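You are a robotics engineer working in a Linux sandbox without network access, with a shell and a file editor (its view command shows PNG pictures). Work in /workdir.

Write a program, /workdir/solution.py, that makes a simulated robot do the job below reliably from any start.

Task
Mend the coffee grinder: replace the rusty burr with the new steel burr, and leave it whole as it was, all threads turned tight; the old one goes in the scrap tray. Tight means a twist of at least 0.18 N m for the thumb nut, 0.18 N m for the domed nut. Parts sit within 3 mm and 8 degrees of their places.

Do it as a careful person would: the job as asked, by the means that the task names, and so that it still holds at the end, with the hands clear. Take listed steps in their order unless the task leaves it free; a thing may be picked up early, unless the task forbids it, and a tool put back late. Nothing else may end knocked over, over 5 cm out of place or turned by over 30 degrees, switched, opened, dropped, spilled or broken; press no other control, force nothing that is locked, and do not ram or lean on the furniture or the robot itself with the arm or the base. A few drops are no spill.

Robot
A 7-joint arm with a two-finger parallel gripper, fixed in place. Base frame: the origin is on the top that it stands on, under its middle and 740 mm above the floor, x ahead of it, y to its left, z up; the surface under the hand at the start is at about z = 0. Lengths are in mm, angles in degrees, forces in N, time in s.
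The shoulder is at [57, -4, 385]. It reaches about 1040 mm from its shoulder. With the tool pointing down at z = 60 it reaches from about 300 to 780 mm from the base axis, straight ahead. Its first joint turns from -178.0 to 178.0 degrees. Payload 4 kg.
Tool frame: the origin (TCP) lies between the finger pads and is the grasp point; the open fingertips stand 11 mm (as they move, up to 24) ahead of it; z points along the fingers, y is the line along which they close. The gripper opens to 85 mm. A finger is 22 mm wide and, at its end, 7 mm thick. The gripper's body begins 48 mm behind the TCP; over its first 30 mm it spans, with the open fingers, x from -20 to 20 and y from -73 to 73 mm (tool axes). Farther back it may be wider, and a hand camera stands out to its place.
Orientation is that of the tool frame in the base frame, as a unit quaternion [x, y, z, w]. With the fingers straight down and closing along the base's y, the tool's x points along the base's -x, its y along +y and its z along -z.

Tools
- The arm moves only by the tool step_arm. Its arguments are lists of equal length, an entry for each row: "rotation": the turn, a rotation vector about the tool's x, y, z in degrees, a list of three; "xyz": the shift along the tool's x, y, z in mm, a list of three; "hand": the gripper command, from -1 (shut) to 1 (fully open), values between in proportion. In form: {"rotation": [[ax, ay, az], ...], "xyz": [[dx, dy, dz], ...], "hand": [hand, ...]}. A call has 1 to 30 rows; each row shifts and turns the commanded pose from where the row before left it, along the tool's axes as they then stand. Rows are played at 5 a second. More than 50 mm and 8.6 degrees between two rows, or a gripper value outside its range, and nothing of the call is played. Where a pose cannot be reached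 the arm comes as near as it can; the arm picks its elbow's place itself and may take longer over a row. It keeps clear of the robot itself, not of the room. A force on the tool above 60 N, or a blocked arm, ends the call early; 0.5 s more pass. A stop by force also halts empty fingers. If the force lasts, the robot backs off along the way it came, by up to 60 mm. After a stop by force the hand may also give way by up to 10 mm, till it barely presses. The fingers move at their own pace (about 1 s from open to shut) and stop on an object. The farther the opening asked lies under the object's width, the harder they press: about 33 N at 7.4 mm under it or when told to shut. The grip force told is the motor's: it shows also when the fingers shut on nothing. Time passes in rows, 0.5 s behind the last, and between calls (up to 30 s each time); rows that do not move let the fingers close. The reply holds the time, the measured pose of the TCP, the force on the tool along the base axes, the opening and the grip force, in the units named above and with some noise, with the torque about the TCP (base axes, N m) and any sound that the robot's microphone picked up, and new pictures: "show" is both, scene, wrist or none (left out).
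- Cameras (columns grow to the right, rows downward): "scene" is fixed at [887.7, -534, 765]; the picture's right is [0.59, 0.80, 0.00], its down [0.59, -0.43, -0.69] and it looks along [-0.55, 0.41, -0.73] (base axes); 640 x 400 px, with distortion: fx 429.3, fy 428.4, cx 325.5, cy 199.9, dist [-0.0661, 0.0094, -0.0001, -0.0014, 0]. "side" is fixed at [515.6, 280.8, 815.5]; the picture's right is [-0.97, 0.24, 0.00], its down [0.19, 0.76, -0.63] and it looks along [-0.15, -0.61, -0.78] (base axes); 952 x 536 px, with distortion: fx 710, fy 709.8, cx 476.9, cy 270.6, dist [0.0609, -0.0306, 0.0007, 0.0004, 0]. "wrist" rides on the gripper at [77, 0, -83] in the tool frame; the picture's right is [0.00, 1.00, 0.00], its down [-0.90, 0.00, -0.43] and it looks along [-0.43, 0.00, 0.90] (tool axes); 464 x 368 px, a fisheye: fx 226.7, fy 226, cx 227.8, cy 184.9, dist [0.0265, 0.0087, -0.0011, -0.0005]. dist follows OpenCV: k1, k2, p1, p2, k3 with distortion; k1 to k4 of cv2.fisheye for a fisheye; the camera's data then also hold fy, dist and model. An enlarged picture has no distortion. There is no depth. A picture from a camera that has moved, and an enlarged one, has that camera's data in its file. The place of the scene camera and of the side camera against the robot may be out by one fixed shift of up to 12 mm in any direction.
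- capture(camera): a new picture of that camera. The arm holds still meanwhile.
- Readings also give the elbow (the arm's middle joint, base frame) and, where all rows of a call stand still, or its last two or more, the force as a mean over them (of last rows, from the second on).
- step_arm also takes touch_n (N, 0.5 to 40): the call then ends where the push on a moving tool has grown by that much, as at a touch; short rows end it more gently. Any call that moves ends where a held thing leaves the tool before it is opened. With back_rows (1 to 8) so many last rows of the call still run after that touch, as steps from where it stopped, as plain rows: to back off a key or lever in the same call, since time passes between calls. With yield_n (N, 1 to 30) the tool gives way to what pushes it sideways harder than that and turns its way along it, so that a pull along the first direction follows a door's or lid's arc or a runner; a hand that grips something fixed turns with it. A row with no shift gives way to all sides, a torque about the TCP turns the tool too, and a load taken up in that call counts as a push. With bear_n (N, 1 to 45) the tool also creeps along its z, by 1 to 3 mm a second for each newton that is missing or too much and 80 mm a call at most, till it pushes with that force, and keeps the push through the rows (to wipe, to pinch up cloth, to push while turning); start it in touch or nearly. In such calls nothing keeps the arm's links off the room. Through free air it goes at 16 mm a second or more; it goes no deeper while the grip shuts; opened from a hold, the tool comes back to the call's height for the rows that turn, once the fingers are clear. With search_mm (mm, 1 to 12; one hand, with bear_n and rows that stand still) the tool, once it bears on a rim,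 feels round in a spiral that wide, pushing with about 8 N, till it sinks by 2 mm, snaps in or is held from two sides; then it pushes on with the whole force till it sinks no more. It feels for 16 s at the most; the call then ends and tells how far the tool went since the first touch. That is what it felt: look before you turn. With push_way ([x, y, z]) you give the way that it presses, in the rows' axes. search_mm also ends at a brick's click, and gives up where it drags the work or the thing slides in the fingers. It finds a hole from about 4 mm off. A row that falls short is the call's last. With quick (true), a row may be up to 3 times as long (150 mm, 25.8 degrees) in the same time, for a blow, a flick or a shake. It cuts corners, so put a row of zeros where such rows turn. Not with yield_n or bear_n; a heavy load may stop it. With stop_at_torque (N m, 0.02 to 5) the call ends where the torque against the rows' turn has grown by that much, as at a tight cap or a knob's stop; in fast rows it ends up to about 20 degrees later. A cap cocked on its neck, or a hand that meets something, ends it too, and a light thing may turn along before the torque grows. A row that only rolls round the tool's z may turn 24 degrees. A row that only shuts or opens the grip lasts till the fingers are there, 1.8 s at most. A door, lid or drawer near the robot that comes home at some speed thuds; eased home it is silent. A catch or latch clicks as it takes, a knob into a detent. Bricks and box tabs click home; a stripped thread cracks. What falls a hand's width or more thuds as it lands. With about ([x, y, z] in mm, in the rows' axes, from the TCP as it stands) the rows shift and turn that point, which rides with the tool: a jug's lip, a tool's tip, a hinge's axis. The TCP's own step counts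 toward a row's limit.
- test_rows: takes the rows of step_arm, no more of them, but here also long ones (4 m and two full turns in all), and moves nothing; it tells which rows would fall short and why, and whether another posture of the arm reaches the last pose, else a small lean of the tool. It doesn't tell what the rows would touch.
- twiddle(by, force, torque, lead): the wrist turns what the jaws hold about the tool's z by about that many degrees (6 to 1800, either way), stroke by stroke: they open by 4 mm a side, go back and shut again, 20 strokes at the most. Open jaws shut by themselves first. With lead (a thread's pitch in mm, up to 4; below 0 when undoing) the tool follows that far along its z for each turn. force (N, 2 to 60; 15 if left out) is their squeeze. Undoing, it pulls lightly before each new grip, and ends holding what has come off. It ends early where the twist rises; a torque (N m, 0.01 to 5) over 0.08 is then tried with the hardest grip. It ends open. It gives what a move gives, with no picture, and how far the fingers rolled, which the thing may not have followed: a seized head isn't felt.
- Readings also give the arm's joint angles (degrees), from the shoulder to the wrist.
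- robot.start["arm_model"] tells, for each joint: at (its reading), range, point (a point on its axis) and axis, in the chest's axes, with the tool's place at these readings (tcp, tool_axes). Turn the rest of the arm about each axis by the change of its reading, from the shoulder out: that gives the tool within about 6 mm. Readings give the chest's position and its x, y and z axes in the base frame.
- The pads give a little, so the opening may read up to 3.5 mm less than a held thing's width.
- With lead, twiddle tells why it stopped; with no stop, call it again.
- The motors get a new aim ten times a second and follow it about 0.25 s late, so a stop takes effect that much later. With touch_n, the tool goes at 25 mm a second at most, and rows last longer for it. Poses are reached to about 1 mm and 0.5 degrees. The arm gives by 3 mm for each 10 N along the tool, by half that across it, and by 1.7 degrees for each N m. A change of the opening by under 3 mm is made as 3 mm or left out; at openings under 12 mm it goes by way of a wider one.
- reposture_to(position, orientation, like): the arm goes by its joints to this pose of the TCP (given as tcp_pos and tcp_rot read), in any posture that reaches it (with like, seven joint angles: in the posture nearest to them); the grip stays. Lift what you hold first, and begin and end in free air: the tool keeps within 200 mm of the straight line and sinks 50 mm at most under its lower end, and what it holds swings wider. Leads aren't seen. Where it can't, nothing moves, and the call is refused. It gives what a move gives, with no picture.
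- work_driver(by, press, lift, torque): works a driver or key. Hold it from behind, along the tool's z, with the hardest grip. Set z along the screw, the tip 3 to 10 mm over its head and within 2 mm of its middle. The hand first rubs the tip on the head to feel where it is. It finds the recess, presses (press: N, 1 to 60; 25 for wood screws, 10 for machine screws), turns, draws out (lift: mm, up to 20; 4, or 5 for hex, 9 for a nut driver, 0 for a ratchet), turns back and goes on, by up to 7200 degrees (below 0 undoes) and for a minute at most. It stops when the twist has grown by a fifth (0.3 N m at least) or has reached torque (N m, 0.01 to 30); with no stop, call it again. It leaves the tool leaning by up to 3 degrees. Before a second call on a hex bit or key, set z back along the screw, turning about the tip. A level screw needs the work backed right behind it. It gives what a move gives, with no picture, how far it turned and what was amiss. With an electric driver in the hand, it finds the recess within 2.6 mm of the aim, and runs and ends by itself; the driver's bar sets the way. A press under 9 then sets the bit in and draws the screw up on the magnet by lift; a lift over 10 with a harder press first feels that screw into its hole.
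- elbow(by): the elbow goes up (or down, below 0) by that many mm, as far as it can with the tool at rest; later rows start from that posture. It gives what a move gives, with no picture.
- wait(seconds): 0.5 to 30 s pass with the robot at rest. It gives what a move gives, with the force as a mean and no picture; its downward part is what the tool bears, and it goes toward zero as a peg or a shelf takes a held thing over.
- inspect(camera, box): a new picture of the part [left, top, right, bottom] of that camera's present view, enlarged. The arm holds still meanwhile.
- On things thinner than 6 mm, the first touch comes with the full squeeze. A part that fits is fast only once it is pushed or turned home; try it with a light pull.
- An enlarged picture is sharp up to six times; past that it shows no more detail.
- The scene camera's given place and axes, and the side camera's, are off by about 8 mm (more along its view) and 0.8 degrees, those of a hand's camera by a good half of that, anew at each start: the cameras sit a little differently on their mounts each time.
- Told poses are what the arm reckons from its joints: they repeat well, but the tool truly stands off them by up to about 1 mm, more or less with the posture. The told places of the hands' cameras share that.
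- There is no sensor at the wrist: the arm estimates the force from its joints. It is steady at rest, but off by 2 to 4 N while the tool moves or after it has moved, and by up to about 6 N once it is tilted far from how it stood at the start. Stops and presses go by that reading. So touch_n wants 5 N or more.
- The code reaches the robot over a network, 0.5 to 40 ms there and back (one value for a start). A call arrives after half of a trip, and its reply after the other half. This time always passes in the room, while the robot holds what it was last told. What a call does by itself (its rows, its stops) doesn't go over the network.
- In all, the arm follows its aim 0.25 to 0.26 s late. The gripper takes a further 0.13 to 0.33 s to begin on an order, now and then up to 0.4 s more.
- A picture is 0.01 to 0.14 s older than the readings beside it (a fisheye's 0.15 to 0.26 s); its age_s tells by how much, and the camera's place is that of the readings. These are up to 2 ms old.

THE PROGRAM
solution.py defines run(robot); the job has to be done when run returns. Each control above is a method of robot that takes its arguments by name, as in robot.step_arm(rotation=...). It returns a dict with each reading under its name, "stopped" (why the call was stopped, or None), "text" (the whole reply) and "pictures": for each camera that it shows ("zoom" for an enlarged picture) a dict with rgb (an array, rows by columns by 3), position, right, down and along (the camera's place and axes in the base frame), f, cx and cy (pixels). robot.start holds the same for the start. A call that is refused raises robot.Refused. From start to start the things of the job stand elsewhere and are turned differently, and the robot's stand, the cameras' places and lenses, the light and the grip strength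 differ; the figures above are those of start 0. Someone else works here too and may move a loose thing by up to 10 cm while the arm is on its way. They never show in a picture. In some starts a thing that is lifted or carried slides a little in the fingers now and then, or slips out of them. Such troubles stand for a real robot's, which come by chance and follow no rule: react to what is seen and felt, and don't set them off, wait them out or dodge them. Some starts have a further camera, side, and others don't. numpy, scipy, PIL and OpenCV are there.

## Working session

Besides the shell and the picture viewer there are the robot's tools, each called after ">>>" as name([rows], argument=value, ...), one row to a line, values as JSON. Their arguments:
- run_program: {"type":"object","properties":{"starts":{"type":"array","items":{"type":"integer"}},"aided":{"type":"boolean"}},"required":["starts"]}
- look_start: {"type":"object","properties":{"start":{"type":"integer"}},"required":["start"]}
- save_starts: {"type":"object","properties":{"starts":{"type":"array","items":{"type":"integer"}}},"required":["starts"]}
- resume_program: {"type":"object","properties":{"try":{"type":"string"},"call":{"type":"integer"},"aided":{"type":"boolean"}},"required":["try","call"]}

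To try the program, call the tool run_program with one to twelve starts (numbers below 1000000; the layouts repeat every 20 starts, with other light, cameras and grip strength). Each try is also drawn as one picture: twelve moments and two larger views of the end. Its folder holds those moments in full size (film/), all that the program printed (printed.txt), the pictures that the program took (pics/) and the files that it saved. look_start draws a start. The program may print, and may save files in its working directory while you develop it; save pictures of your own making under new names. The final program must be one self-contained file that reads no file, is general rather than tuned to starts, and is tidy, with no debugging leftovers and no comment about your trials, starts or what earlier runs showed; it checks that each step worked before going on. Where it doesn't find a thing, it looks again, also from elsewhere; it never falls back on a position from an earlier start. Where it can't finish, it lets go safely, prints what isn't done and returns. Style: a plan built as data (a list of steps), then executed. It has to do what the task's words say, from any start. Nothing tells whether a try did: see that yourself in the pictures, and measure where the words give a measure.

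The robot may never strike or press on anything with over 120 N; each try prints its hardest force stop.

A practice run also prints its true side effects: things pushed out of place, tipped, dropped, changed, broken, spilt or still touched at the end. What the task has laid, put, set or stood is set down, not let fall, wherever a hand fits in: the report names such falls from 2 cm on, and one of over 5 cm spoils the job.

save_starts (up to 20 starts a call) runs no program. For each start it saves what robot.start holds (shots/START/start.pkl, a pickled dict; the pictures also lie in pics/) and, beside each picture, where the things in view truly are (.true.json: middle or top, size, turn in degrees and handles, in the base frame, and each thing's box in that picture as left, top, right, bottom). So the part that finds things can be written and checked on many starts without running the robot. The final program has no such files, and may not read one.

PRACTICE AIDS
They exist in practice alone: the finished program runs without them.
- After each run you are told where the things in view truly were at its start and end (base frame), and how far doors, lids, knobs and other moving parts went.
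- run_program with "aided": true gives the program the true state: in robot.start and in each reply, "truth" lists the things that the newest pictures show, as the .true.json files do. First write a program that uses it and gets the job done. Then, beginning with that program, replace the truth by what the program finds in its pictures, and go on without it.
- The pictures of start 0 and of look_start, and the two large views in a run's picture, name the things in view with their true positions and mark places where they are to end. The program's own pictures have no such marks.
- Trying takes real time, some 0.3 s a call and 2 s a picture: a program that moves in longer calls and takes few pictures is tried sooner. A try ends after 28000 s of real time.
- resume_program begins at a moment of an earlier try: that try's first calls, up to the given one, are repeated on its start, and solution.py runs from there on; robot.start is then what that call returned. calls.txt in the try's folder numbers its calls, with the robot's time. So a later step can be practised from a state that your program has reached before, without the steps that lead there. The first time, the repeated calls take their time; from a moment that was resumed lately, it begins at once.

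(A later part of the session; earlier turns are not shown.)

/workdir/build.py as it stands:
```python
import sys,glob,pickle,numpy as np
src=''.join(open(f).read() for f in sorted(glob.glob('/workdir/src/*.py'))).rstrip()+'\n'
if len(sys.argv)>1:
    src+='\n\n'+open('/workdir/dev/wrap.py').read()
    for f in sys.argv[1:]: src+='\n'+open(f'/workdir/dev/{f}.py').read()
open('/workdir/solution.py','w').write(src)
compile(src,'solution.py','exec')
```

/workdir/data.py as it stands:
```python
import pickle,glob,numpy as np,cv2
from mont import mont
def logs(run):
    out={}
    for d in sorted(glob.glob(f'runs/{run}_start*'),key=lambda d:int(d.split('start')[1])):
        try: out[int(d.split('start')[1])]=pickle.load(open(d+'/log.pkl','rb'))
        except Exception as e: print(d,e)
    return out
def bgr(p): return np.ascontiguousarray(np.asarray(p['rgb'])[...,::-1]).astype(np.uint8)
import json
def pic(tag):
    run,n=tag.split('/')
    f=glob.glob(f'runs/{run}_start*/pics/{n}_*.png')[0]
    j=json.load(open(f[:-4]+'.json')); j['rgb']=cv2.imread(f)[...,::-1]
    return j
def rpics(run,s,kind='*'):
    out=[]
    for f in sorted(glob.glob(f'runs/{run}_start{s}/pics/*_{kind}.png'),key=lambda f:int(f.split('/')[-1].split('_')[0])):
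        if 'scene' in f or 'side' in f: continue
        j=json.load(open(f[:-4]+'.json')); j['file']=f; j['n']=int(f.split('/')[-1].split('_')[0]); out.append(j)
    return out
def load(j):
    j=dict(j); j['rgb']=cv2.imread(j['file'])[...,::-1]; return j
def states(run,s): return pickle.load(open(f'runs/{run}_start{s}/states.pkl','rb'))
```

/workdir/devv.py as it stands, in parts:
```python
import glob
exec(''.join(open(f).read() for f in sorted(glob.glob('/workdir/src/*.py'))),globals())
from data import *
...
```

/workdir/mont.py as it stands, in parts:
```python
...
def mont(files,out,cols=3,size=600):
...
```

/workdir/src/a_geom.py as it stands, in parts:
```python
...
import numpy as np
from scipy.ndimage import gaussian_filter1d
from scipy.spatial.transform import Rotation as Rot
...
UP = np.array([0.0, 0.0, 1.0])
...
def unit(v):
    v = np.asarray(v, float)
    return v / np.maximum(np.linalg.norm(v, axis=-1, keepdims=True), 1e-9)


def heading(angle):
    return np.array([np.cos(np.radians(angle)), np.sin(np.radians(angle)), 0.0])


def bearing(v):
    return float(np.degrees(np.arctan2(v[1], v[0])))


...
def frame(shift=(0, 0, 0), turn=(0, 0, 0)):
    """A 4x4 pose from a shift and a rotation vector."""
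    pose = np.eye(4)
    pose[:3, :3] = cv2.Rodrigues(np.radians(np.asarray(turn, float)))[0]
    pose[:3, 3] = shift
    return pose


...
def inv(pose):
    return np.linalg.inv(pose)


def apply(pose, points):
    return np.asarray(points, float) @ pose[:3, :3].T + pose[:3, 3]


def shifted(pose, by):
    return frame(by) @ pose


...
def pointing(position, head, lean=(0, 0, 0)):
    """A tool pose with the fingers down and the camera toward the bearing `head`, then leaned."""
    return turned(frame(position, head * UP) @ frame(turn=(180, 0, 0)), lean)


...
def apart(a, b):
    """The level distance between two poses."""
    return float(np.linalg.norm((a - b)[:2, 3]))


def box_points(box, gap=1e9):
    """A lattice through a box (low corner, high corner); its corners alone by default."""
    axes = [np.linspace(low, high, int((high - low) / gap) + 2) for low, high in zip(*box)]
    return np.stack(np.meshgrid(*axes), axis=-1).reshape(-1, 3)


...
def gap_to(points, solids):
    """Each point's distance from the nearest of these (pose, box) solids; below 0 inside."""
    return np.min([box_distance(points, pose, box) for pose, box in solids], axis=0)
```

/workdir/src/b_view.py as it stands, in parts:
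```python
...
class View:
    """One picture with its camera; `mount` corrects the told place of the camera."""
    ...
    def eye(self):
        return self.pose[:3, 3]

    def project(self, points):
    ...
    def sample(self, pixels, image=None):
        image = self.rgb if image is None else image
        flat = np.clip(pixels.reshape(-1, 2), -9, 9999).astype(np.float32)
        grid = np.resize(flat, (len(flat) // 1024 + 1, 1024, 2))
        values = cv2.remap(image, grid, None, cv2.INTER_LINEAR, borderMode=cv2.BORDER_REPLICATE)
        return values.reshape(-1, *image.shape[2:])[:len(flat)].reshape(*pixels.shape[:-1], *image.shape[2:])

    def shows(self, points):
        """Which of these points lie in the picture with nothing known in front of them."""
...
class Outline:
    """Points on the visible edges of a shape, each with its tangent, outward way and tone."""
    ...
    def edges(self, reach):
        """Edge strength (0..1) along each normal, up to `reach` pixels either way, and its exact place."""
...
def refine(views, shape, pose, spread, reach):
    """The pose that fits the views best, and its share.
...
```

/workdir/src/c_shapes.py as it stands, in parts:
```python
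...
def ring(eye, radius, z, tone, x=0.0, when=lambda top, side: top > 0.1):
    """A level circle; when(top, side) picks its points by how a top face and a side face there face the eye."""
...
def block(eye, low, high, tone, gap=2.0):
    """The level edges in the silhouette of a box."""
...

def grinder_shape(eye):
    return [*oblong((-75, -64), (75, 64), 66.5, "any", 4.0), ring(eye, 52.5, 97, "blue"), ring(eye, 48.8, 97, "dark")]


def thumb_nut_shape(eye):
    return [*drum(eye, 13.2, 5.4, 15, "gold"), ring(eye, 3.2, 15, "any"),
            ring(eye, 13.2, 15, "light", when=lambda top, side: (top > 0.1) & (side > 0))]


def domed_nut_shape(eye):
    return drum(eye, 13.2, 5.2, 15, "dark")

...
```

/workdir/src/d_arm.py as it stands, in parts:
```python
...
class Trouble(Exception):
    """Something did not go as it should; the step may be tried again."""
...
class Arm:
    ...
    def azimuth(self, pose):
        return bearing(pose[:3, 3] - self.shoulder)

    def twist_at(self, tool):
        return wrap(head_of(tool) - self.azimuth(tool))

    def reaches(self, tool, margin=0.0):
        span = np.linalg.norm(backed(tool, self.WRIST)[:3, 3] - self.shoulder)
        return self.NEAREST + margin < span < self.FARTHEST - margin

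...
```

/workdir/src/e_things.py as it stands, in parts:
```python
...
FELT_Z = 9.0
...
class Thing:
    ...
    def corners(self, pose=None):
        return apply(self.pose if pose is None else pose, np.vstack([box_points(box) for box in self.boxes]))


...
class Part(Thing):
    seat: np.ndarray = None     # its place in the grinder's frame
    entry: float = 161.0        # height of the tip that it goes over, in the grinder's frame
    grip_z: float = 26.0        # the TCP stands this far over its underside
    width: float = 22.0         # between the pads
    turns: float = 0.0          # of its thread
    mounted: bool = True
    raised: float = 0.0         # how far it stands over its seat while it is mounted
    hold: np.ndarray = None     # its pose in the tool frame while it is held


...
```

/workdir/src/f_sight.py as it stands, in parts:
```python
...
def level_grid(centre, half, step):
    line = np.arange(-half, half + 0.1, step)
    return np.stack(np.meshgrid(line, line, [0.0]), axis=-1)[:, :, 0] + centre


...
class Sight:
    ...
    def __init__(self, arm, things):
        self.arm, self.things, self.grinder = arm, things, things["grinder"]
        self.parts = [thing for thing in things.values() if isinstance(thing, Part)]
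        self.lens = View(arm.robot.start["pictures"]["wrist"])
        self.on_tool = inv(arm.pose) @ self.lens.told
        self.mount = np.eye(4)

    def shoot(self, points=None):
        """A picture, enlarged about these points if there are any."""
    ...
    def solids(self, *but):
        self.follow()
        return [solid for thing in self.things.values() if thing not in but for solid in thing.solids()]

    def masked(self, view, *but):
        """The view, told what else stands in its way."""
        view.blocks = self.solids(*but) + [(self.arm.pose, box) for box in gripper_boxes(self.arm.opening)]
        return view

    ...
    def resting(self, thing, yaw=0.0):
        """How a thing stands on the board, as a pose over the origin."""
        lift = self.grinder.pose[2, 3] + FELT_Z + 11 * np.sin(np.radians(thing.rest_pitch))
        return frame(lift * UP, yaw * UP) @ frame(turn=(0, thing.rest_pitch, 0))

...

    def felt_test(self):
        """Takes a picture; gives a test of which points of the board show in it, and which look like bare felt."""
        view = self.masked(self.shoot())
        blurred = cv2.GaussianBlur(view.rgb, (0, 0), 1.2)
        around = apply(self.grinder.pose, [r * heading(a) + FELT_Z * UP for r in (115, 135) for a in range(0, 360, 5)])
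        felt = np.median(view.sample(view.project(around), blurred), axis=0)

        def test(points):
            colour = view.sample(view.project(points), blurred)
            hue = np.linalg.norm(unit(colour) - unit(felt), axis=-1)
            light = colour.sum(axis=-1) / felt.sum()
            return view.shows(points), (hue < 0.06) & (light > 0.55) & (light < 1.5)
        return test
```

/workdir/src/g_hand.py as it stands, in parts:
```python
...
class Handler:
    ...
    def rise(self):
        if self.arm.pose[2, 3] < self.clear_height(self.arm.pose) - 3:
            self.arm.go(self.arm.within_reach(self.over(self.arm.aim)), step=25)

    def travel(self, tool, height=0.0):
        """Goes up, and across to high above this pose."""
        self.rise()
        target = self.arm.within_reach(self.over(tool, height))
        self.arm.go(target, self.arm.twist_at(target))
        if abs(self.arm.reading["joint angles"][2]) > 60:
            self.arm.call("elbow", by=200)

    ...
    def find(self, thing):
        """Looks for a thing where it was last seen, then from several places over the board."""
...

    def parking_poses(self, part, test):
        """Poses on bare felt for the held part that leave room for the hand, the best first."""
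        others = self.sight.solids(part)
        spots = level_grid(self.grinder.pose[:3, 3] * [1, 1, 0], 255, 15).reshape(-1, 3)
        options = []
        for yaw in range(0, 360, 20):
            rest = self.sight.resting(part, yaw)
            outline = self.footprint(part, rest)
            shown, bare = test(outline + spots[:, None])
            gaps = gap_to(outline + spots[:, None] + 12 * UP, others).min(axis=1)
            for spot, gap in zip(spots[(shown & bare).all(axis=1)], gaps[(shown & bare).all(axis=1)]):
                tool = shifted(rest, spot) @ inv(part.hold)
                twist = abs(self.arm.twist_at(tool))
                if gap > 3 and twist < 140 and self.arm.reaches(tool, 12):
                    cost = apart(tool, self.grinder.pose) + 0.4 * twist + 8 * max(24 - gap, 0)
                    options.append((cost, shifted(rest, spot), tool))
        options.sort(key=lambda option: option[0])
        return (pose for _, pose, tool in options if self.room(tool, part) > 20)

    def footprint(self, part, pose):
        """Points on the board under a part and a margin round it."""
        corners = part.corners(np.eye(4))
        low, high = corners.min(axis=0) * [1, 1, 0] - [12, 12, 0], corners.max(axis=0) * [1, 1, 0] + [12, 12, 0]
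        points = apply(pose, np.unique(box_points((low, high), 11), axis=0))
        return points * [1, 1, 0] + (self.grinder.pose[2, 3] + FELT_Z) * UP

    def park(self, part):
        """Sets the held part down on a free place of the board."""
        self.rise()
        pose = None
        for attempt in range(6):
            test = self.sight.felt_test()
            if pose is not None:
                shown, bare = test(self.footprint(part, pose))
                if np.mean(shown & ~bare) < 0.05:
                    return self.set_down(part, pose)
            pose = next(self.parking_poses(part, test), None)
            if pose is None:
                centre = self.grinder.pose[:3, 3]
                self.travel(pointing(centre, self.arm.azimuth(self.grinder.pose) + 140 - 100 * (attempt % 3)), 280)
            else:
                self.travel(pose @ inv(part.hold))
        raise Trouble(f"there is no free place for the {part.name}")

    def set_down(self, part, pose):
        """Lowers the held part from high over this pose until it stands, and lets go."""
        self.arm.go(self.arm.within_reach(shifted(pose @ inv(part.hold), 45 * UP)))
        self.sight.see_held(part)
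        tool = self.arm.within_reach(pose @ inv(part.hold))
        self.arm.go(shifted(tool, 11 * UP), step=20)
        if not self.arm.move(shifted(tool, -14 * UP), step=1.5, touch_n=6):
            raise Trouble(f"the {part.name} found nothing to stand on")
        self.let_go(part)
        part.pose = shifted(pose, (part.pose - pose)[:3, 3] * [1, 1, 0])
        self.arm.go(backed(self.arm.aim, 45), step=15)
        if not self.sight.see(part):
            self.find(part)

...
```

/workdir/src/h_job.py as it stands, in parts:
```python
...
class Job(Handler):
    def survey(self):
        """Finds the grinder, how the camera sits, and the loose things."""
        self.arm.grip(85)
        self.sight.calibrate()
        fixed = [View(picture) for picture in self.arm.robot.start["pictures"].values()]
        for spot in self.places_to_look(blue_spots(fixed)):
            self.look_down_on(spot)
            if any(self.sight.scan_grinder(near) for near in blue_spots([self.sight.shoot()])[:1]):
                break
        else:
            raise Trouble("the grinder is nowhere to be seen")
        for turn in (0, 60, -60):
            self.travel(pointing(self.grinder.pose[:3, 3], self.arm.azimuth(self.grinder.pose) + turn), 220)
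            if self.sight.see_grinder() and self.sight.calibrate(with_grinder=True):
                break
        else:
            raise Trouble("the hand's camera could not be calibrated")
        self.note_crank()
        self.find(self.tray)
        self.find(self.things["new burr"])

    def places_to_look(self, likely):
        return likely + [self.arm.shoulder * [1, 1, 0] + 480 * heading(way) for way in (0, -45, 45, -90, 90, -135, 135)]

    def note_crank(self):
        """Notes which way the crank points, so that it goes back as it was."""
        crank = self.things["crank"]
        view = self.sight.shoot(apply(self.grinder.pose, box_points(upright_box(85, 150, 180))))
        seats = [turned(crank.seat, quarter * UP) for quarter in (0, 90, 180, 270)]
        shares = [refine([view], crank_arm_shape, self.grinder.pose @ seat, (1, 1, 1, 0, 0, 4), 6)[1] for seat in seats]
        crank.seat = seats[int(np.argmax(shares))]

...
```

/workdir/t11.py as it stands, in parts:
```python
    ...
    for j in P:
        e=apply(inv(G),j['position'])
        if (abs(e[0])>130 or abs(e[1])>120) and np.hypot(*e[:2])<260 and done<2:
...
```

View /workdir/v/a.png

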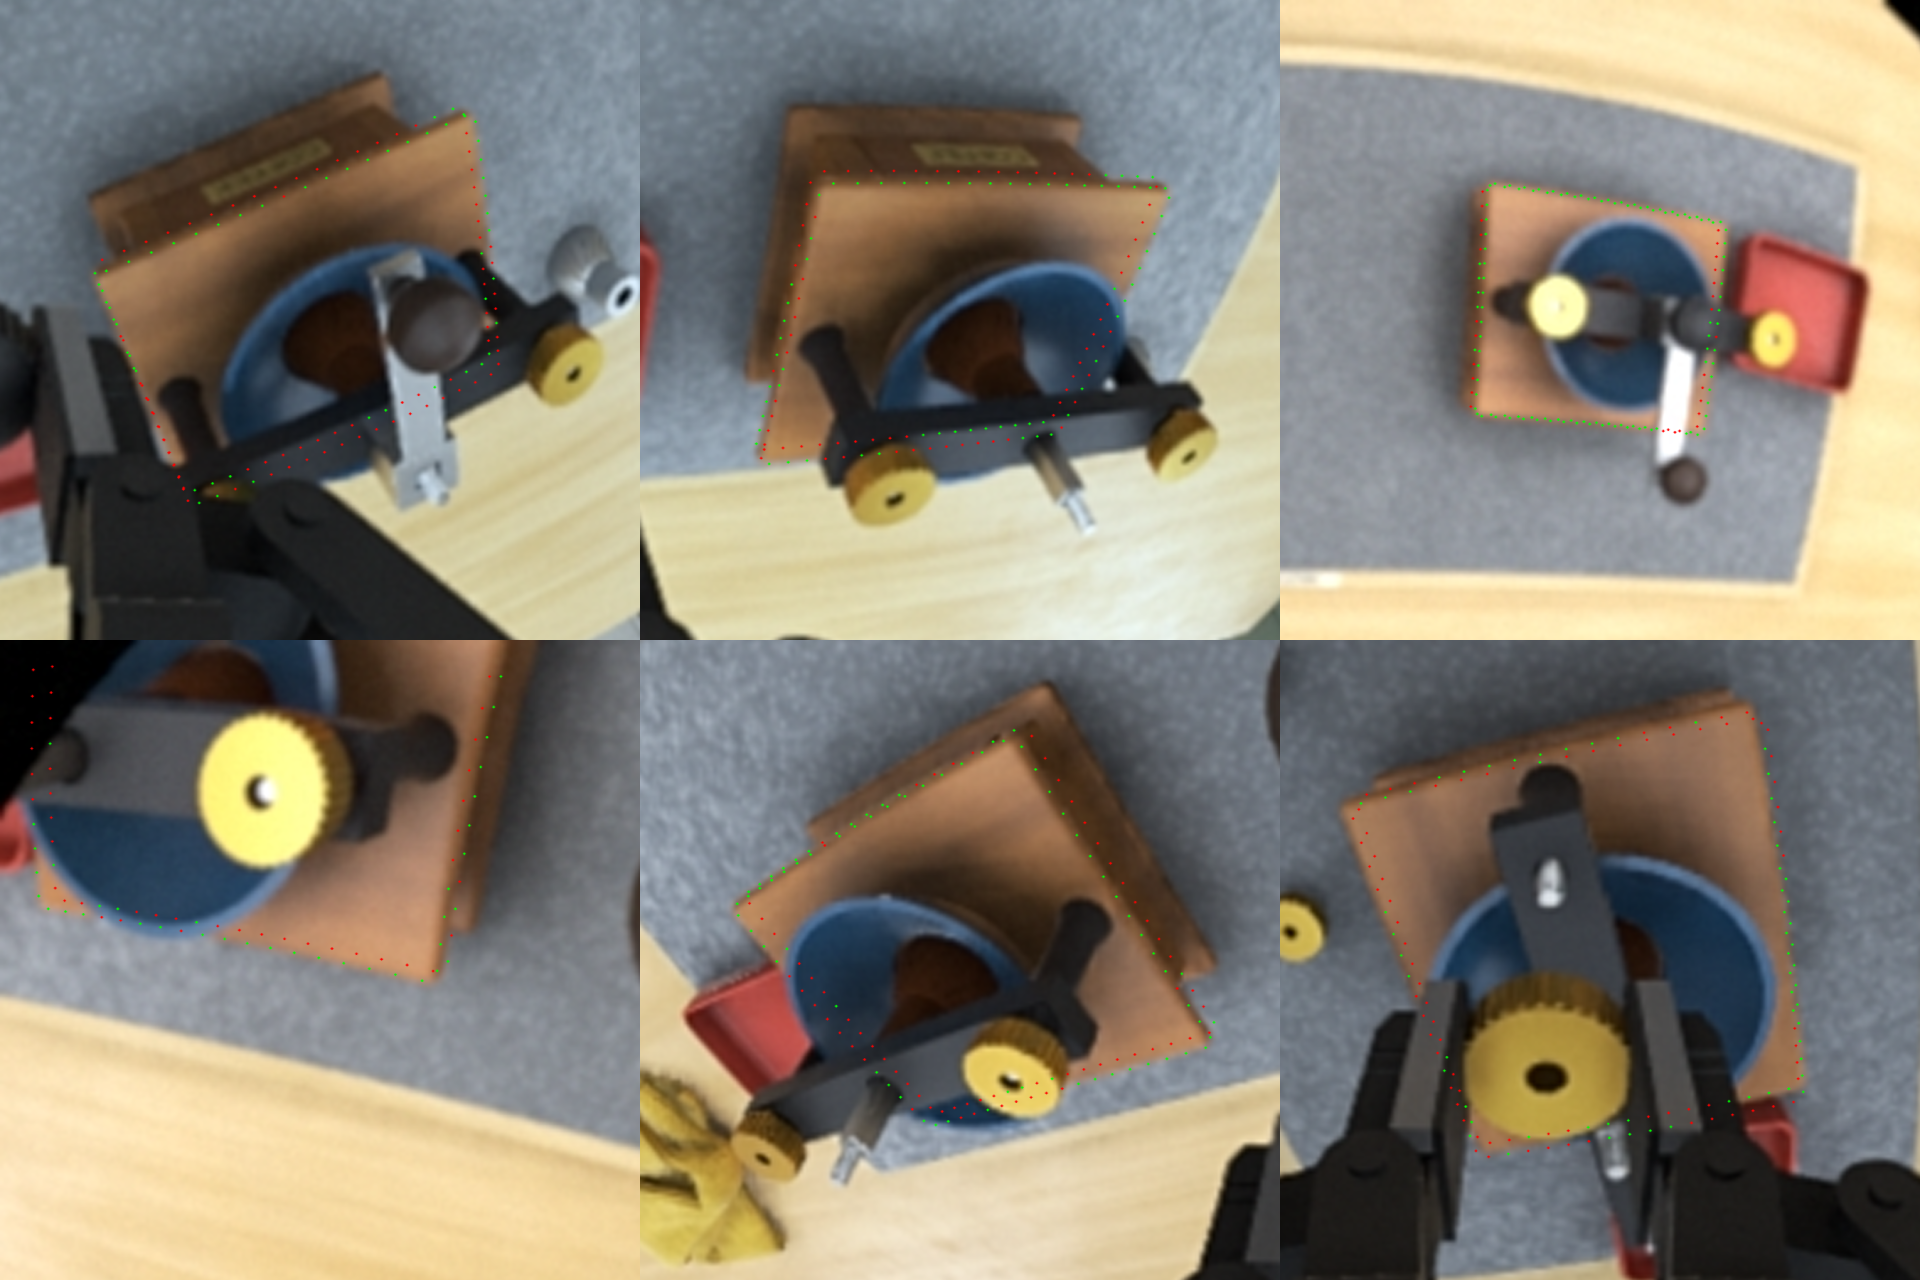

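```bash
cd /workdir && cat > t12.py <<'E'
from devv import *
import sys
def mk(zl,zt=66.5,hx=75,hy=64):
    def shp(eye):
        ps=block(eye,(-hx,-hy,zl),(hx,hy,zt),'any',4.0); out=[]
        for p,a,o,t in ps:
            cross=p+(eye-p)*((97-p[:,2])/(eye[2]-p[:,2]))[:,None]
            k=np.hypot(*cross[:,:2].T)>54; out.append((p[k],a[k],o[k],t))
        return out+[ring(eye,52.5,97,'blue'),ring(eye,48.8,97,'dark')]
    return shp
res={}
for s in (1,3,5,11):
    S=states('011',s); ks=sorted(S); st=S[ks[2]]; M=np.array(st['mount']); G=np.array(st['things']['grinder']['pose'])
    n=0
    for j in rpics('011',s,'zoom'):
        e=apply(inv(G),j['position'])
        if (abs(e[0])>110 or abs(e[1])>100) and np.hypot(*e[:2])<200 and j['f']<700 and e[2]>240:
            v=View(load(j),M)
            if v.shows(apply(G,[[0,0,60.]]))[0] and n<4:
                n+=1; row=[]
                for zl in (60.5,61.5,62.5,63.5,64.5,66.4):
                    P,q=refine([v],mk(zl),G,(3,3,.5,0,0,2),7); P,q=refine([v],mk(zl),P,(3,3,.5,0,0,2),3)
                    o=Outline(mk(zl),v,P); stt,pl=o.edges(3); b=(stt/(1+pl**2)).argmax(1); r=pl[np.arange(len(pl)),b]; w=stt[np.arange(len(pl)),b]>.1
                    row.append(f"{q:.2f}/{np.median(np.abs(r[w])):.2f}")
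                print(s,j['n'],e.round(),round(j['f']),row)
E
python3 t12.py
```

```text
3 370 [-134.   26.  287.] 461 ['0.68/0.20', '0.68/0.20', '0.71/0.19', '0.71/0.19', '0.71/0.20', '0.72/0.20']
3 373 [-134.   27.  267.] 420 ['0.63/0.19', '0.63/0.19', '0.66/0.19', '0.66/0.21', '0.66/0.18', '0.67/0.20']
3 429 [-135.   28.  241.] 362 ['0.62/0.20', '0.69/0.21', '0.70/0.23', '0.70/0.19', '0.70/0.15', '0.69/0.20']
3 437 [-135.   28.  242.] 362 ['0.63/0.23', '0.68/0.24', '0.70/0.24', '0.70/0.20', '0.69/0.17', '0.69/0.21']
5 306 [-136.   18.  288.] 488 ['0.67/0.15', '0.69/0.16', '0.71/0.18', '0.71/0.14', '0.71/0.14', '0.69/0.16']
5 310 [-137.   17.  266.] 438 ['0.57/0.17', '0.66/0.20', '0.67/0.19', '0.67/0.14', '0.67/0.19', '0.59/0.19']
5 361 [-139.   15.  241.] 377 ['0.54/0.16', '0.64/0.18', '0.64/0.14', '0.64/0.14', '0.64/0.19', '0.56/0.15']
5 369 [-139.   16.  242.] 382 ['0.56/0.16', '0.64/0.21', '0.64/0.15', '0.64/0.14', '0.63/0.20', '0.55/0.17']
11 324 [-138.   16.  287.] 458 ['0.67/0.24', '0.73/0.26', '0.75/0.30', '0.75/0.21', '0.75/0.20', '0.74/0.26']
11 327 [-137.   16.  266.] 413 ['0.62/0.29', '0.68/0.33', '0.69/0.23', '0.69/0.20', '0.69/0.26', '0.61/0.27']
11 381 [-140.   18.  240.] 354 ['0.62/0.31', '0.64/0.26', '0.64/0.22', '0.63/0.21', '0.63/0.26', '0.55/0.27']
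11 390 [-141.   17.  242.] 354 ['0.62/0.27', '0.65/0.23', '0.66/0.18', '0.66/0.22', '0.65/0.27', '0.57/0.26']
```

```bash
cd /workdir && cat > ed.py <<'E'
def sub(f,a,b,n=1):
    f=f if '/' in f else [x for x in __import__('glob').glob('src/*.py') if x[4]==f][0]
    s=open(f).read(); assert s.count(a)>=1,(f,a); open(f,'w').write(s.replace(a,b) if n==0 else s.replace(a,b,n))
def between(f,a,b,new):
    f=f if '/' in f else [x for x in __import__('glob').glob('src/*.py') if x[4]==f][0]
    s=open(f).read(); i=s.index(a); j=s.index(b,i) if b else len(s); open(f,'w').write(s[:i]+new+s[j:])
E
python3 - <<'E'
from ed import *
between('c','def grinder_shape','def thumb_nut_shape','''def grinder_shape(eye):
    """The bowl's rim, and the edges of the top plate that the bowl does not hide."""
    pieces = [ring(eye, 52.5, 97, "blue"), ring(eye, 48.8, 97, "dark")]
    for points, along, outward, tone in block(eye, (-75, -64, 63.3), (75, 64, 66.5), "any", 4.0):
        at_rim = points + (eye - points) * (97 - points[:, 2:]) / (eye[2] - points[:, 2:])
        clear = np.hypot(at_rim[:, 0], at_rim[:, 1]) > 54
        pieces.append((points[clear], along[clear], outward[clear], tone))
    return pieces


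''')
between('f','    def felt_test',None,'''    def map_felt(self):
        """Takes a picture, and notes which of the places that it shows are bare felt."""
        view = self.masked(self.shoot())
        if self.ground is None:
            self.ground = level_grid(self.grinder.pose[:3, 3] + FELT_Z * UP, 400, 4)
            self.bare = np.zeros(self.ground.shape[:2], bool)
        pixels = view.project(self.ground)
        shown = view.shows(self.ground) & (np.linalg.norm(pixels - view.centre, axis=-1) < 0.9 * view.focal[0])
        near = shown & (np.linalg.norm(self.ground - self.grinder.pose[:3, 3], axis=-1) < 145)
        if near.sum() > 150:
            colour = view.sample(pixels, cv2.GaussianBlur(view.rgb, (0, 0), 1.2))
            felt = np.median(colour[near], axis=0)
            hue, light = np.linalg.norm(unit(colour) - unit(felt), axis=-1), colour.sum(axis=-1) / felt.sum()
            self.bare[shown] = ((hue < 0.07) & (light > 0.55) & (light < 1.6))[shown]

    def is_bare(self, points):
        cells = np.clip(np.round((points - self.ground[0, 0]) / 4).astype(int), 0, len(self.ground) - 1)
        return self.bare[cells[..., 1], cells[..., 0]]


''')
sub('f',"        self.mount = np.eye(4)\n","        self.mount = np.eye(4)\n        self.ground = self.bare = None\n")
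sub('e',"    hold: np.ndarray = None ","    place: np.ndarray = None    # where it is to be set down on the board\n    hold: np.ndarray = None ")
between('g','    def parking_poses','    def footprint','''    def free_place(self, part):
        """The best pose on bare felt for a part, clear of all else and of the places kept for others; or None."""
        hold = inv(frame(part.grip_z * UP, (180, 0, 0))) if part.hold is None else part.hold
        others = self.sight.solids(part) + [(other.place, np.array(box, float)) for other in self.sight.parts
                                            if other is not part and other.place is not None for box in other.boxes]
        spots = level_grid(self.grinder.pose[:3, 3] * [1, 1, 0], 260, 10).reshape(-1, 3)
        options = []
        for yaw in bearing(self.grinder.pose[:3, 0]) + np.arange(0, 360, 30 if part.is_round else 15):
            rest = self.sight.resting(part, yaw)
            outline = self.footprint(part, rest)
            bare = spots[self.sight.is_bare(outline + spots[:, None]).mean(axis=1) > 0.98]
            for spot, gap in zip(bare, gap_to(outline + bare[:, None] + 12 * UP, others).min(axis=1)):
                tool = shifted(rest, spot) @ inv(hold)
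                twist = abs(self.arm.twist_at(tool))
                if gap > 10 and twist < 140 and self.arm.reaches(tool, 12):
                    cost = apart(tool, self.grinder.pose) + 0.4 * twist + 8 * max(28 - gap, 0)
                    options.append((cost, shifted(rest, spot), tool))
        best = (np.inf, None)
        for cost, pose, tool in sorted(options, key=lambda option: option[0]):
            if cost > best[0]:
                break
            room = self.room(tool, part)
            if room > 8 and cost + 8 * max(22 - room, 0) < best[0]:
                best = (cost + 8 * max(22 - room, 0), pose)
        return best[1]

''')
sub('g',"corners.min(axis=0) * [1, 1, 0] - [12, 12, 0], corners.max(axis=0) * [1, 1, 0] + [12, 12, 0]","corners.min(axis=0) * [1, 1, 0] - [8, 8, 0], corners.max(axis=0) * [1, 1, 0] + [8, 8, 0]")
between('g','    def park','    def set_down','''    def park(self, part):
        """Sets the held part down on a free place of the board."""
        self.rise()
        for attempt in range(6):
            pose = self.free_place(part)
            if pose is None:
                self.travel(pointing(self.grinder.pose[:3, 3], self.arm.azimuth(self.grinder.pose) + 120 * (attempt % 3 - 1)), 280)
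            else:
                self.travel(pose @ inv(part.hold))
            self.sight.map_felt()
            if pose is not None and self.sight.is_bare(self.footprint(part, pose)).mean() > 0.9:
                part.place = None
                return self.set_down(part, pose)
        raise Trouble(f"there is no free place for the {part.name}")

''')
sub('h','''        self.find(self.things["new burr"])
''','''        self.find(self.things["new burr"])
        self.keep_places()
''')
sub('h','''    def note_crank''','''    def keep_places(self):
        """Maps the board from round the grinder, and keeps places on it for the long parts."""
        for turn in (-100, 0, 100):
            head = self.arm.azimuth(self.grinder.pose) + turn
            self.travel(pointing(self.grinder.pose[:3, 3] + 30 * heading(head) * bool(turn), head), 280)
            self.sight.map_felt()
        for part in self.sight.parts[::-1]:
            if not part.is_round:
                part.place = self.free_place(part)

    def note_crank''')
E
cat > t13.py <<'E'
from devv import *
import types,time
ims=[]
for s in (0,1,3,5,11,16):
    S=states('011',s); ks=sorted(S); st=S[ks[1]]; M=np.array(st['mount'])
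    start=pickle.load(open(f'shots/{s}/start.pkl','rb'))
    rob=types.SimpleNamespace(start=start); job=Job(rob); job.sight.mount=M
    for n,t in st['things'].items():
        for k,v in t.items(): setattr(job.things[n],k,np.array(v) if isinstance(v,list) else v)
    P=[j for j in rpics('011',s,'wrist') if 0<j['n']<40]
    for j in P:
        v=View(load(j),M); job.sight.shoot=lambda: v
        T=v.told@inv(job.sight.on_tool); job.arm.reading=dict(start,tcp_pos=T[:3,3],tcp_rot=Rot.from_matrix(T[:3,:3]).as_quat())
        job.sight.map_felt()
    im=cv2.cvtColor(cv2.resize(job.sight.bare.astype(np.uint8)*120,None,fx=4,fy=4,interpolation=0),8)
    t0=time.time()
    for n in ('bridge','crank','domed nut','first thumb nut','second thumb nut'):
        p=job.things[n]; p.place=job.free_place(p)
        if p.place is None: print(s,n,None); continue
        for b in p.boxes:
            c=(apply(p.place,box_points(b))-job.sight.ground[0,0])[:,:2].astype(np.int32); cv2.polylines(im,[cv2.convexHull(c)],True,(0,255,0),2)
    for pose,b in job.sight.solids():
        c=(apply(pose,box_points(b))-job.sight.ground[0,0])[:,:2].astype(np.int32); cv2.polylines(im,[cv2.convexHull(c)],True,(0,0,255),1)
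    print(s,round(time.time()-t0,1)); ims.append(im[::-1].copy())
mont(ims,'v/a.png',3,600)
E
python3 t13.py
```

```text
0 2.1
1 1.9
3 2.0
5 1.9
11 3.1
16 4.3
```

View /workdir/v/a.png

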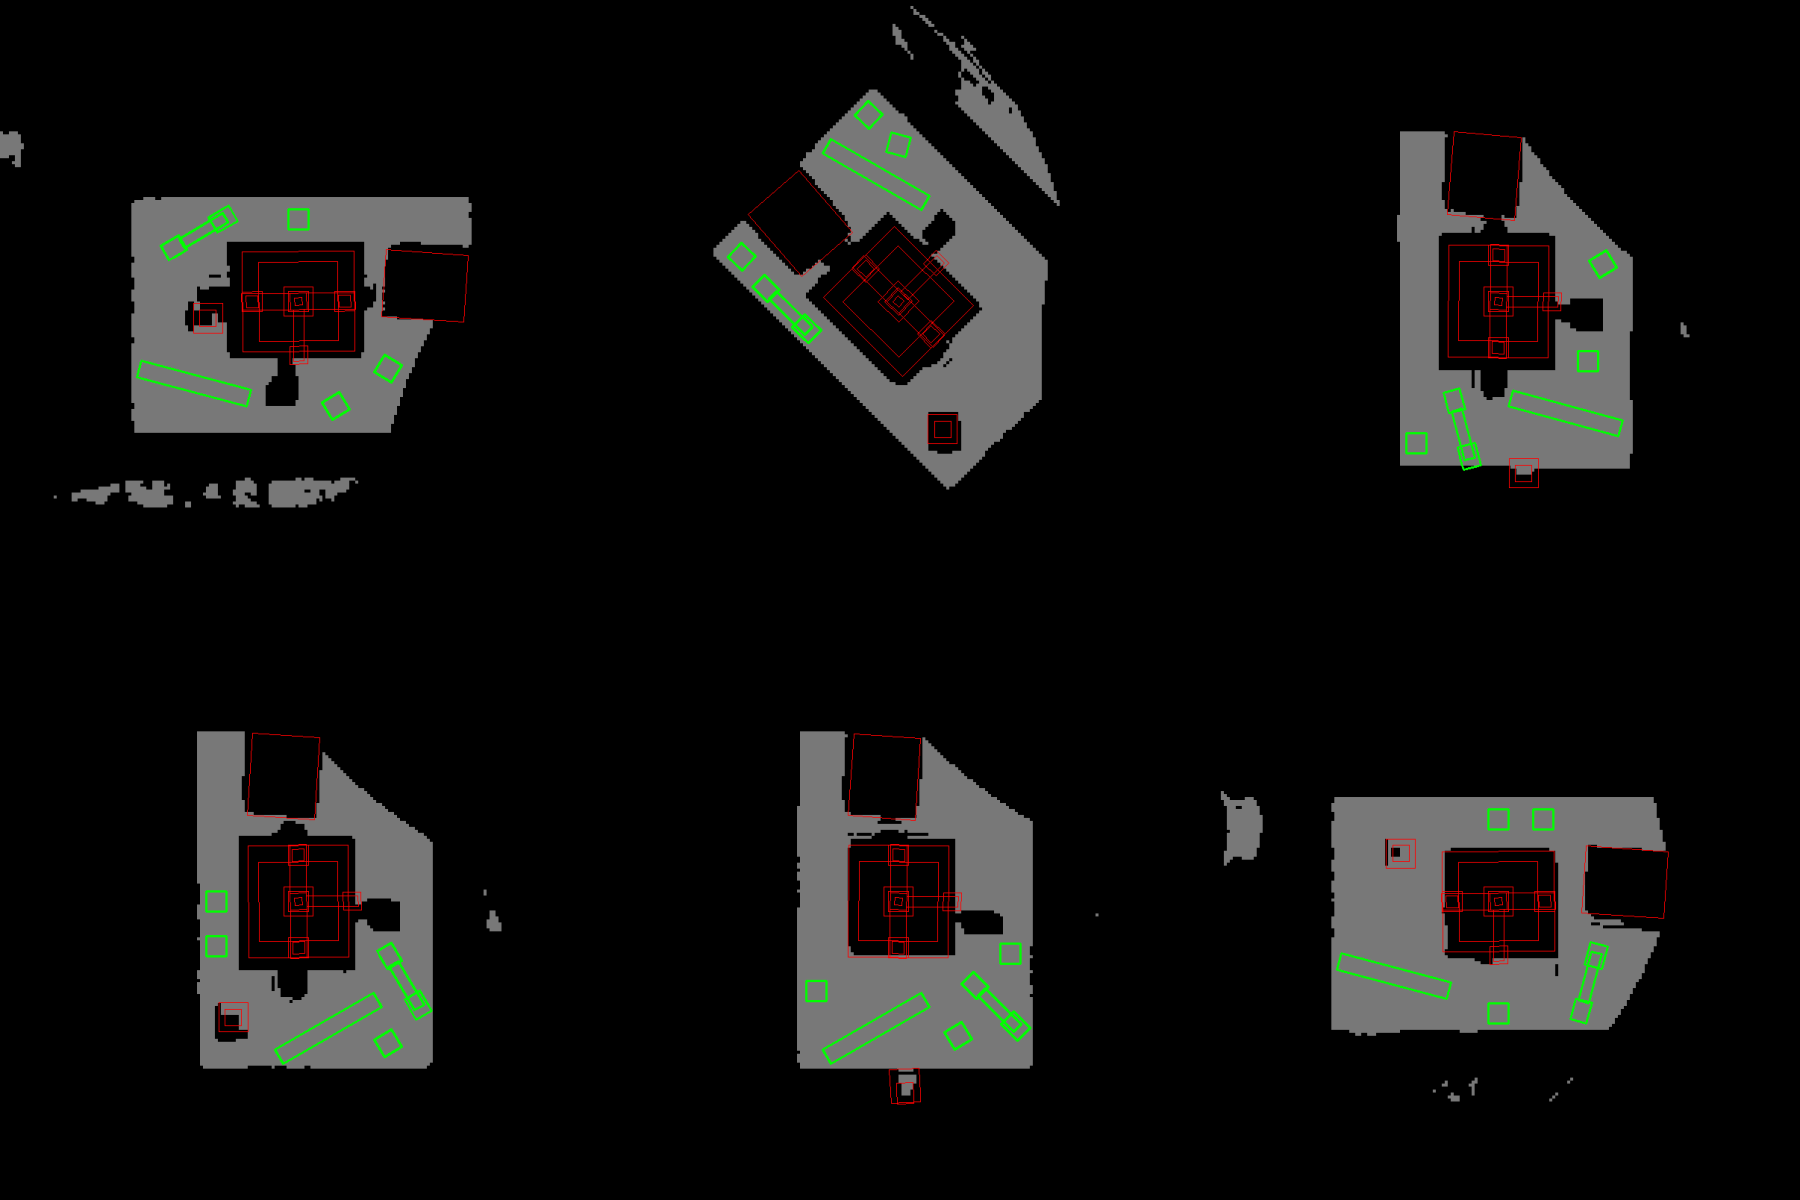

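```bash
cd /workdir && python3 - <<'E'
from ed import *
sub('f',"""[shown]

    def is_bare""","""[shown]
            patches = label(self.bare)[0]
            self.bare &= patches == np.bincount(patches[self.bare], minlength=1).argmax()

    def is_bare""")
sub('a',"import gaussian_filter1d","import gaussian_filter1d, label")
E
python3 t13.py && python3 build.py full
```

```text
0 2.1
1 1.9
3 2.0
5 1.9
11 3.1
16 4.3
```

>>> run_program(starts=[0,1,3,5,11,16])

```text
start 0: the program ran to its end; ended at 1558 s after 1360 calls; force stops 0; side effects: none; picture: runs/012_start0/film.png
truly, at the start (base frame, mm): new steel burr middle [359.0, -217.0, 30.0], turned 147.0 degrees; bridge bar middle [480.0, -195.0, 119.0], turned 0.0 degrees; grinder crank middle [480.0, -232.0, 150.0], turned 0.0 degrees; thumb nut middle [418.0, -195.0, 132.0], turned 0.0 degrees; thumb nut middle [542.0, -195.0, 132.0], turned 0.0 degrees; domed nut middle [480.0, -195.0, 160.0], turned 0.0 degrees; rusty burr middle [480.0, -195.0, 90.0], turned 0.0 degrees; mend scrap top [652.0, -175.0, 13.0], turned -4.0 degrees; blue coffee grinder middle [480.0, -195.0, 85.0], turned 0.0 degrees; grey project board middle [480.0, -215.0, 5.0], turned 0.0 degrees
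truly, at the end (base frame, mm): new steel burr middle [495.0, -218.0, 90.0], turned -91.0 degrees; bridge bar middle [494.0, -218.0, 119.0], turned -18.0 degrees; grinder crank middle [341.0, -326.0, 26.0], turned -45.0 degrees; thumb nut middle [489.0, -79.0, 17.0], turned 80.0 degrees; thumb nut middle [553.0, -237.0, 132.0], turned -69.0 degrees; domed nut middle [361.0, -87.0, 19.0], turned -1.0 degrees; rusty burr middle [651.0, -174.0, 34.0], turned 7.0 degrees; mend scrap top [653.0, -176.0, 13.0], turned -4.0 degrees; blue coffee grinder middle [494.0, -217.0, 85.0], turned -18.0 degrees; grey project board middle [481.0, -216.0, 5.0], turned 0.0 degrees; scrap tray middle [653.0, -176.0, 21.0], turned -4.0 degrees; yellow t-shirt middle [930.0, -113.0, 22.0], its own corners (two of the hem, then the upper outer ends) [[953.0, -164.0, 3.0], [924.0, -109.0, 2.0], [992.0, -81.0, 1.0], [815.0, -157.0, 1.0]], the middle of its top edge [895.0, -68.0, 2.0], 22% lying open
put_on first thumb nut: the grinder has moved
put_on first thumb nut: the first thumb nut does not come tight
put_on first thumb nut: the first thumb nut does not come tight
put_on first thumb nut: the first thumb nut does not come tight
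[1360, 301] 1558.0

start 1: the program ran to its end; ended at 1708 s after 1459 calls; force stops 0; side effects: none; picture: runs/012_start1/film.png
truly, at the start (base frame, mm): new steel burr middle [741.0, -225.0, 30.0], turned 171.0 degrees; bridge bar middle [682.0, -53.0, 119.0], turned 135.0 degrees; grinder crank middle [708.0, -27.0, 150.0], turned 135.0 degrees; thumb nut middle [726.0, -97.0, 132.0], turned 135.0 degrees; thumb nut middle [639.0, -9.0, 132.0], turned 135.0 degrees; domed nut middle [682.0, -53.0, 160.0], turned 135.0 degrees; rusty burr middle [682.0, -53.0, 90.0], turned 135.0 degrees; mend scrap top [547.0, 54.0, 13.0], turned 131.0 degrees; yellow t-shirt middle [306.0, 208.0, 22.0], its own corners (two of the hem, then the upper outer ends) [[325.0, 259.0, 3.0], [308.0, 200.0, 2.0], [239.0, 228.0, 1.0], [419.0, 157.0, 1.0]], the middle of its top edge [299.0, 150.0, 2.0], 22% lying open; scrap tray middle [547.0, 54.0, 21.0], turned 131.0 degrees
truly, at the end (base frame, mm): new steel burr middle [681.0, -55.0, 90.0], turned 180.0 degrees; bridge bar middle [683.0, -55.0, 119.0], turned 138.0 degrees; grinder crank middle [544.0, -75.0, 26.0], turned 45.0 degrees; thumb nut middle [466.0, 5.0, 17.0], turned 152.0 degrees; thumb nut middle [636.0, -13.0, 132.0], turned 90.0 degrees; domed nut middle [624.0, -155.0, 19.0], turned -32.0 degrees; rusty burr middle [555.0, 50.0, 34.0], turned 146.0 degrees; mend scrap top [549.0, 53.0, 13.0], turned 131.0 degrees; blue coffee grinder middle [682.0, -55.0, 85.0], turned 138.0 degrees; grey project board middle [698.0, -40.0, 5.0], turned 135.0 degrees; scrap tray middle [549.0, 53.0, 21.0], turned 131.0 degrees; yellow t-shirt middle [306.0, 208.0, 22.0], its own corners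 (two of the hem, then the upper outer ends) [[325.0, 259.0, 3.0], [308.0, 200.0, 2.0], [239.0, 228.0, 1.0], [419.0, 157.0, 1.0]], the middle of its top edge [299.0, 150.0, 2.0], 22% lying open
put_on first thumb nut: the first thumb nut does not come tight
put_on first thumb nut: the first thumb nut does not come tight
put_on first thumb nut: the first thumb nut does not come tight
put_on first thumb nut: the first thumb nut does not come tight
[1459, 316] 1707.9

start 3: the program ran to its end; ended at 1601 s after 1414 calls; force stops 0; side effects: none; picture: runs/012_start3/film.png
truly, at the start (base frame, mm): new steel burr middle [479.0, 151.0, 30.0], turned 28.0 degrees; bridge bar middle [445.0, 380.0, 119.0], turned 90.0 degrees; grinder crank middle [482.0, 380.0, 150.0], turned 90.0 degrees; thumb nut middle [445.0, 318.0, 132.0], turned 90.0 degrees; thumb nut middle [445.0, 442.0, 132.0], turned 90.0 degrees; domed nut middle [445.0, 380.0, 160.0], turned 90.0 degrees; rusty burr middle [445.0, 380.0, 90.0], turned 90.0 degrees; mend scrap top [425.0, 552.0, 13.0], turned 86.0 degrees; blue coffee grinder middle [445.0, 380.0, 85.0], turned 90.0 degrees
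truly, at the end (base frame, mm): new steel burr middle [464.0, 399.0, 90.0], turned 38.0 degrees; bridge bar middle [465.0, 400.0, 119.0], turned -111.0 degrees; grinder crank middle [405.0, 211.0, 26.0], turned 0.0 degrees; thumb nut middle [564.0, 295.0, 17.0], turned 22.0 degrees; thumb nut middle [486.0, 457.0, 132.0], turned 9.0 degrees; domed nut middle [576.0, 455.0, 19.0], turned 31.0 degrees; rusty burr middle [426.0, 550.0, 34.0], turned 102.0 degrees; mend scrap top [425.0, 555.0, 13.0], turned 86.0 degrees; blue coffee grinder middle [464.0, 399.0, 85.0], turned 69.0 degrees; grey project board middle [465.0, 383.0, 5.0], turned 90.0 degrees; scrap tray middle [425.0, 555.0, 21.0], turned 86.0 degrees; yellow t-shirt middle [363.0, 830.0, 22.0], its own corners (two of the hem, then the upper outer ends) [[414.0, 853.0, 3.0], [359.0, 824.0, 2.0], [331.0, 892.0, 1.0], [407.0, 715.0, 1.0]], the middle of its top edge [318.0, 795.0, 2.0], 22% lying open
put_on first thumb nut: the grinder has moved
put_on first thumb nut: the first thumb nut does not come tight
put_on first thumb nut: the first thumb nut does not come tight
put_on first thumb nut: the first thumb nut does not come tight
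[1414, 348] 1601.4

start 5: the program ran to its end; ended at 1631 s after 1412 calls; force stops 0; side effects: none; picture: runs/012_start5/film.png
truly, at the start (base frame, mm): new steel burr middle [358.0, 326.0, 30.0], turned 90.0 degrees; bridge bar middle [445.0, 480.0, 119.0], turned 90.0 degrees; grinder crank middle [482.0, 480.0, 150.0], turned 90.0 degrees; thumb nut middle [445.0, 418.0, 132.0], turned 90.0 degrees; thumb nut middle [445.0, 542.0, 132.0], turned 90.0 degrees; domed nut middle [445.0, 480.0, 160.0], turned 90.0 degrees; rusty burr middle [445.0, 480.0, 90.0], turned 90.0 degrees; mend scrap top [425.0, 652.0, 13.0], turned 86.0 degrees
truly, at the end (base frame, mm): new steel burr middle [468.0, 492.0, 90.0], turned 47.0 degrees; bridge bar middle [469.0, 493.0, 119.0], turned 72.0 degrees; grinder crank middle [457.0, 309.0, 26.0], turned 15.0 degrees; thumb nut middle [336.0, 403.0, 17.0], turned -167.0 degrees; thumb nut middle [487.0, 551.0, 132.0], turned 12.0 degrees; domed nut middle [337.0, 478.0, 19.0], turned -179.0 degrees; rusty burr middle [427.0, 634.0, 34.0], turned 107.0 degrees; mend scrap top [426.0, 651.0, 13.0], turned 86.0 degrees; blue coffee grinder middle [467.0, 492.0, 85.0], turned 72.0 degrees; grey project board middle [466.0, 479.0, 5.0], turned 90.0 degrees; scrap tray middle [426.0, 651.0, 21.0], turned 86.0 degrees; yellow t-shirt middle [363.0, 930.0, 22.0], its own corners (two of the hem, then the upper outer ends) [[414.0, 953.0, 3.0], [359.0, 924.0, 2.0], [331.0, 992.0, 1.0], [407.0, 815.0, 1.0]], the middle of its top edge [318.0, 895.0, 2.0], 22% lying open
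put_on bridge: the bridge slipped out of the fingers
put_on first thumb nut: the grinder has moved
put_on first thumb nut: the first thumb nut does not come tight
put_on first thumb nut: the first thumb nut does not come tight
put_on first thumb nut: the first thumb nut does not come tight
[1412, 359] 1630.5

start 11: the program ran to its end; ended at 1584 s after 1360 calls; force stops 0; side effects: none; picture: runs/012_start11/film.png
truly, at the start (base frame, mm): new steel burr middle [453.0, 230.0, 27.0], turned -103.0 degrees; bridge bar middle [445.0, 480.0, 119.0], turned 90.0 degrees; grinder crank middle [482.0, 480.0, 150.0], turned 90.0 degrees; thumb nut middle [445.0, 418.0, 132.0], turned 90.0 degrees; thumb nut middle [445.0, 542.0, 132.0], turned 90.0 degrees; domed nut middle [445.0, 480.0, 160.0], turned 90.0 degrees; rusty burr middle [445.0, 480.0, 90.0], turned 90.0 degrees; mend scrap top [425.0, 652.0, 13.0], turned 86.0 degrees; blue coffee grinder middle [445.0, 480.0, 85.0], turned 90.0 degrees
truly, at the end (base frame, mm): new steel burr middle [466.0, 494.0, 90.0], turned -100.0 degrees; bridge bar middle [467.0, 495.0, 119.0], turned 71.0 degrees; grinder crank middle [575.0, 341.0, 26.0], turned 45.0 degrees; thumb nut middle [522.0, 300.0, 17.0], turned 38.0 degrees; thumb nut middle [486.0, 553.0, 132.0], turned 11.0 degrees; domed nut middle [593.0, 431.0, 19.0], turned 38.0 degrees; rusty burr middle [417.0, 635.0, 34.0], turned 108.0 degrees; mend scrap top [425.0, 653.0, 13.0], turned 86.0 degrees; blue coffee grinder middle [466.0, 495.0, 85.0], turned 71.0 degrees; grey project board middle [465.0, 481.0, 5.0], turned 90.0 degrees; scrap tray middle [425.0, 653.0, 21.0], turned 86.0 degrees; yellow t-shirt middle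 [363.0, 930.0, 22.0], its own corners (two of the hem, then the upper outer ends) [[414.0, 953.0, 3.0], [359.0, 924.0, 2.0], [331.0, 992.0, 1.0], [407.0, 815.0, 1.0]], the middle of its top edge [318.0, 895.0, 2.0], 22% lying open
put_on first thumb nut: the grinder has moved
put_on first thumb nut: the first thumb nut does not come tight
put_on first thumb nut: the first thumb nut does not come tight
put_on first thumb nut: the first thumb nut does not come tight
[1360, 366] 1584.1

start 16: the program ran to its end; ended at 772 s after 578 calls; force stops 0; side effects: none; picture: runs/012_start16/film.png
truly, at the start (base frame, mm): new steel burr middle [300.0, -31.0, 30.0], turned 73.0 degrees; bridge bar middle [430.0, -95.0, 119.0], turned 0.0 degrees; grinder crank middle [430.0, -132.0, 150.0], turned 0.0 degrees; thumb nut middle [368.0, -95.0, 132.0], turned 0.0 degrees; thumb nut middle [492.0, -95.0, 132.0], turned 0.0 degrees; domed nut middle [430.0, -95.0, 160.0], turned 0.0 degrees; rusty burr middle [430.0, -95.0, 90.0], turned 0.0 degrees; mend scrap top [602.0, -75.0, 13.0], turned -4.0 degrees; blue coffee grinder middle [430.0, -95.0, 85.0], turned 0.0 degrees; scrap tray middle [602.0, -75.0, 21.0], turned -4.0 degrees; grey project board middle [430.0, -115.0, 5.0], turned 0.0 degrees
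truly, at the end (base frame, mm): new steel burr middle [423.0, -91.0, 90.0], turned -86.0 degrees; bridge bar middle [424.0, -91.0, 119.0], turned -1.0 degrees; grinder crank middle [296.0, -186.0, 26.0], turned 60.0 degrees; thumb nut middle [402.0, 19.0, 17.0], turned 78.0 degrees; thumb nut middle [496.0, -219.0, 17.0], turned -108.0 degrees; domed nut middle [569.0, -174.0, 19.0], turned -93.0 degrees; rusty burr middle [600.0, -69.0, 34.0], turned 7.0 degrees; mend scrap top [602.0, -74.0, 13.0], turned -4.0 degrees; blue coffee grinder middle [423.0, -91.0, 85.0], turned -1.0 degrees; grey project board middle [429.0, -114.0, 5.0], turned 0.0 degrees; scrap tray middle [602.0, -74.0, 21.0], turned -4.0 degrees; yellow t-shirt middle [880.0, -13.0, 22.0], its own corners (two of the hem, then the upper outer ends) [[903.0, -64.0, 3.0], [874.0, -9.0, 2.0], [942.0, 19.0, 1.0], [765.0, -57.0, 1.0]], the middle of its top edge [845.0, 32.0, 2.0], 22% lying open
put_on bridge: the bridge slipped out of the fingers
put_on first thumb nut: the first thumb nut slipped out of the fingers
put_on first thumb nut: the hand can't get at the first thumb nut
put_on first thumb nut: the hand can't get at the first thumb nut
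put_on first thumb nut: the hand can't get at the first thumb nut
[578, 175] 772.1
```

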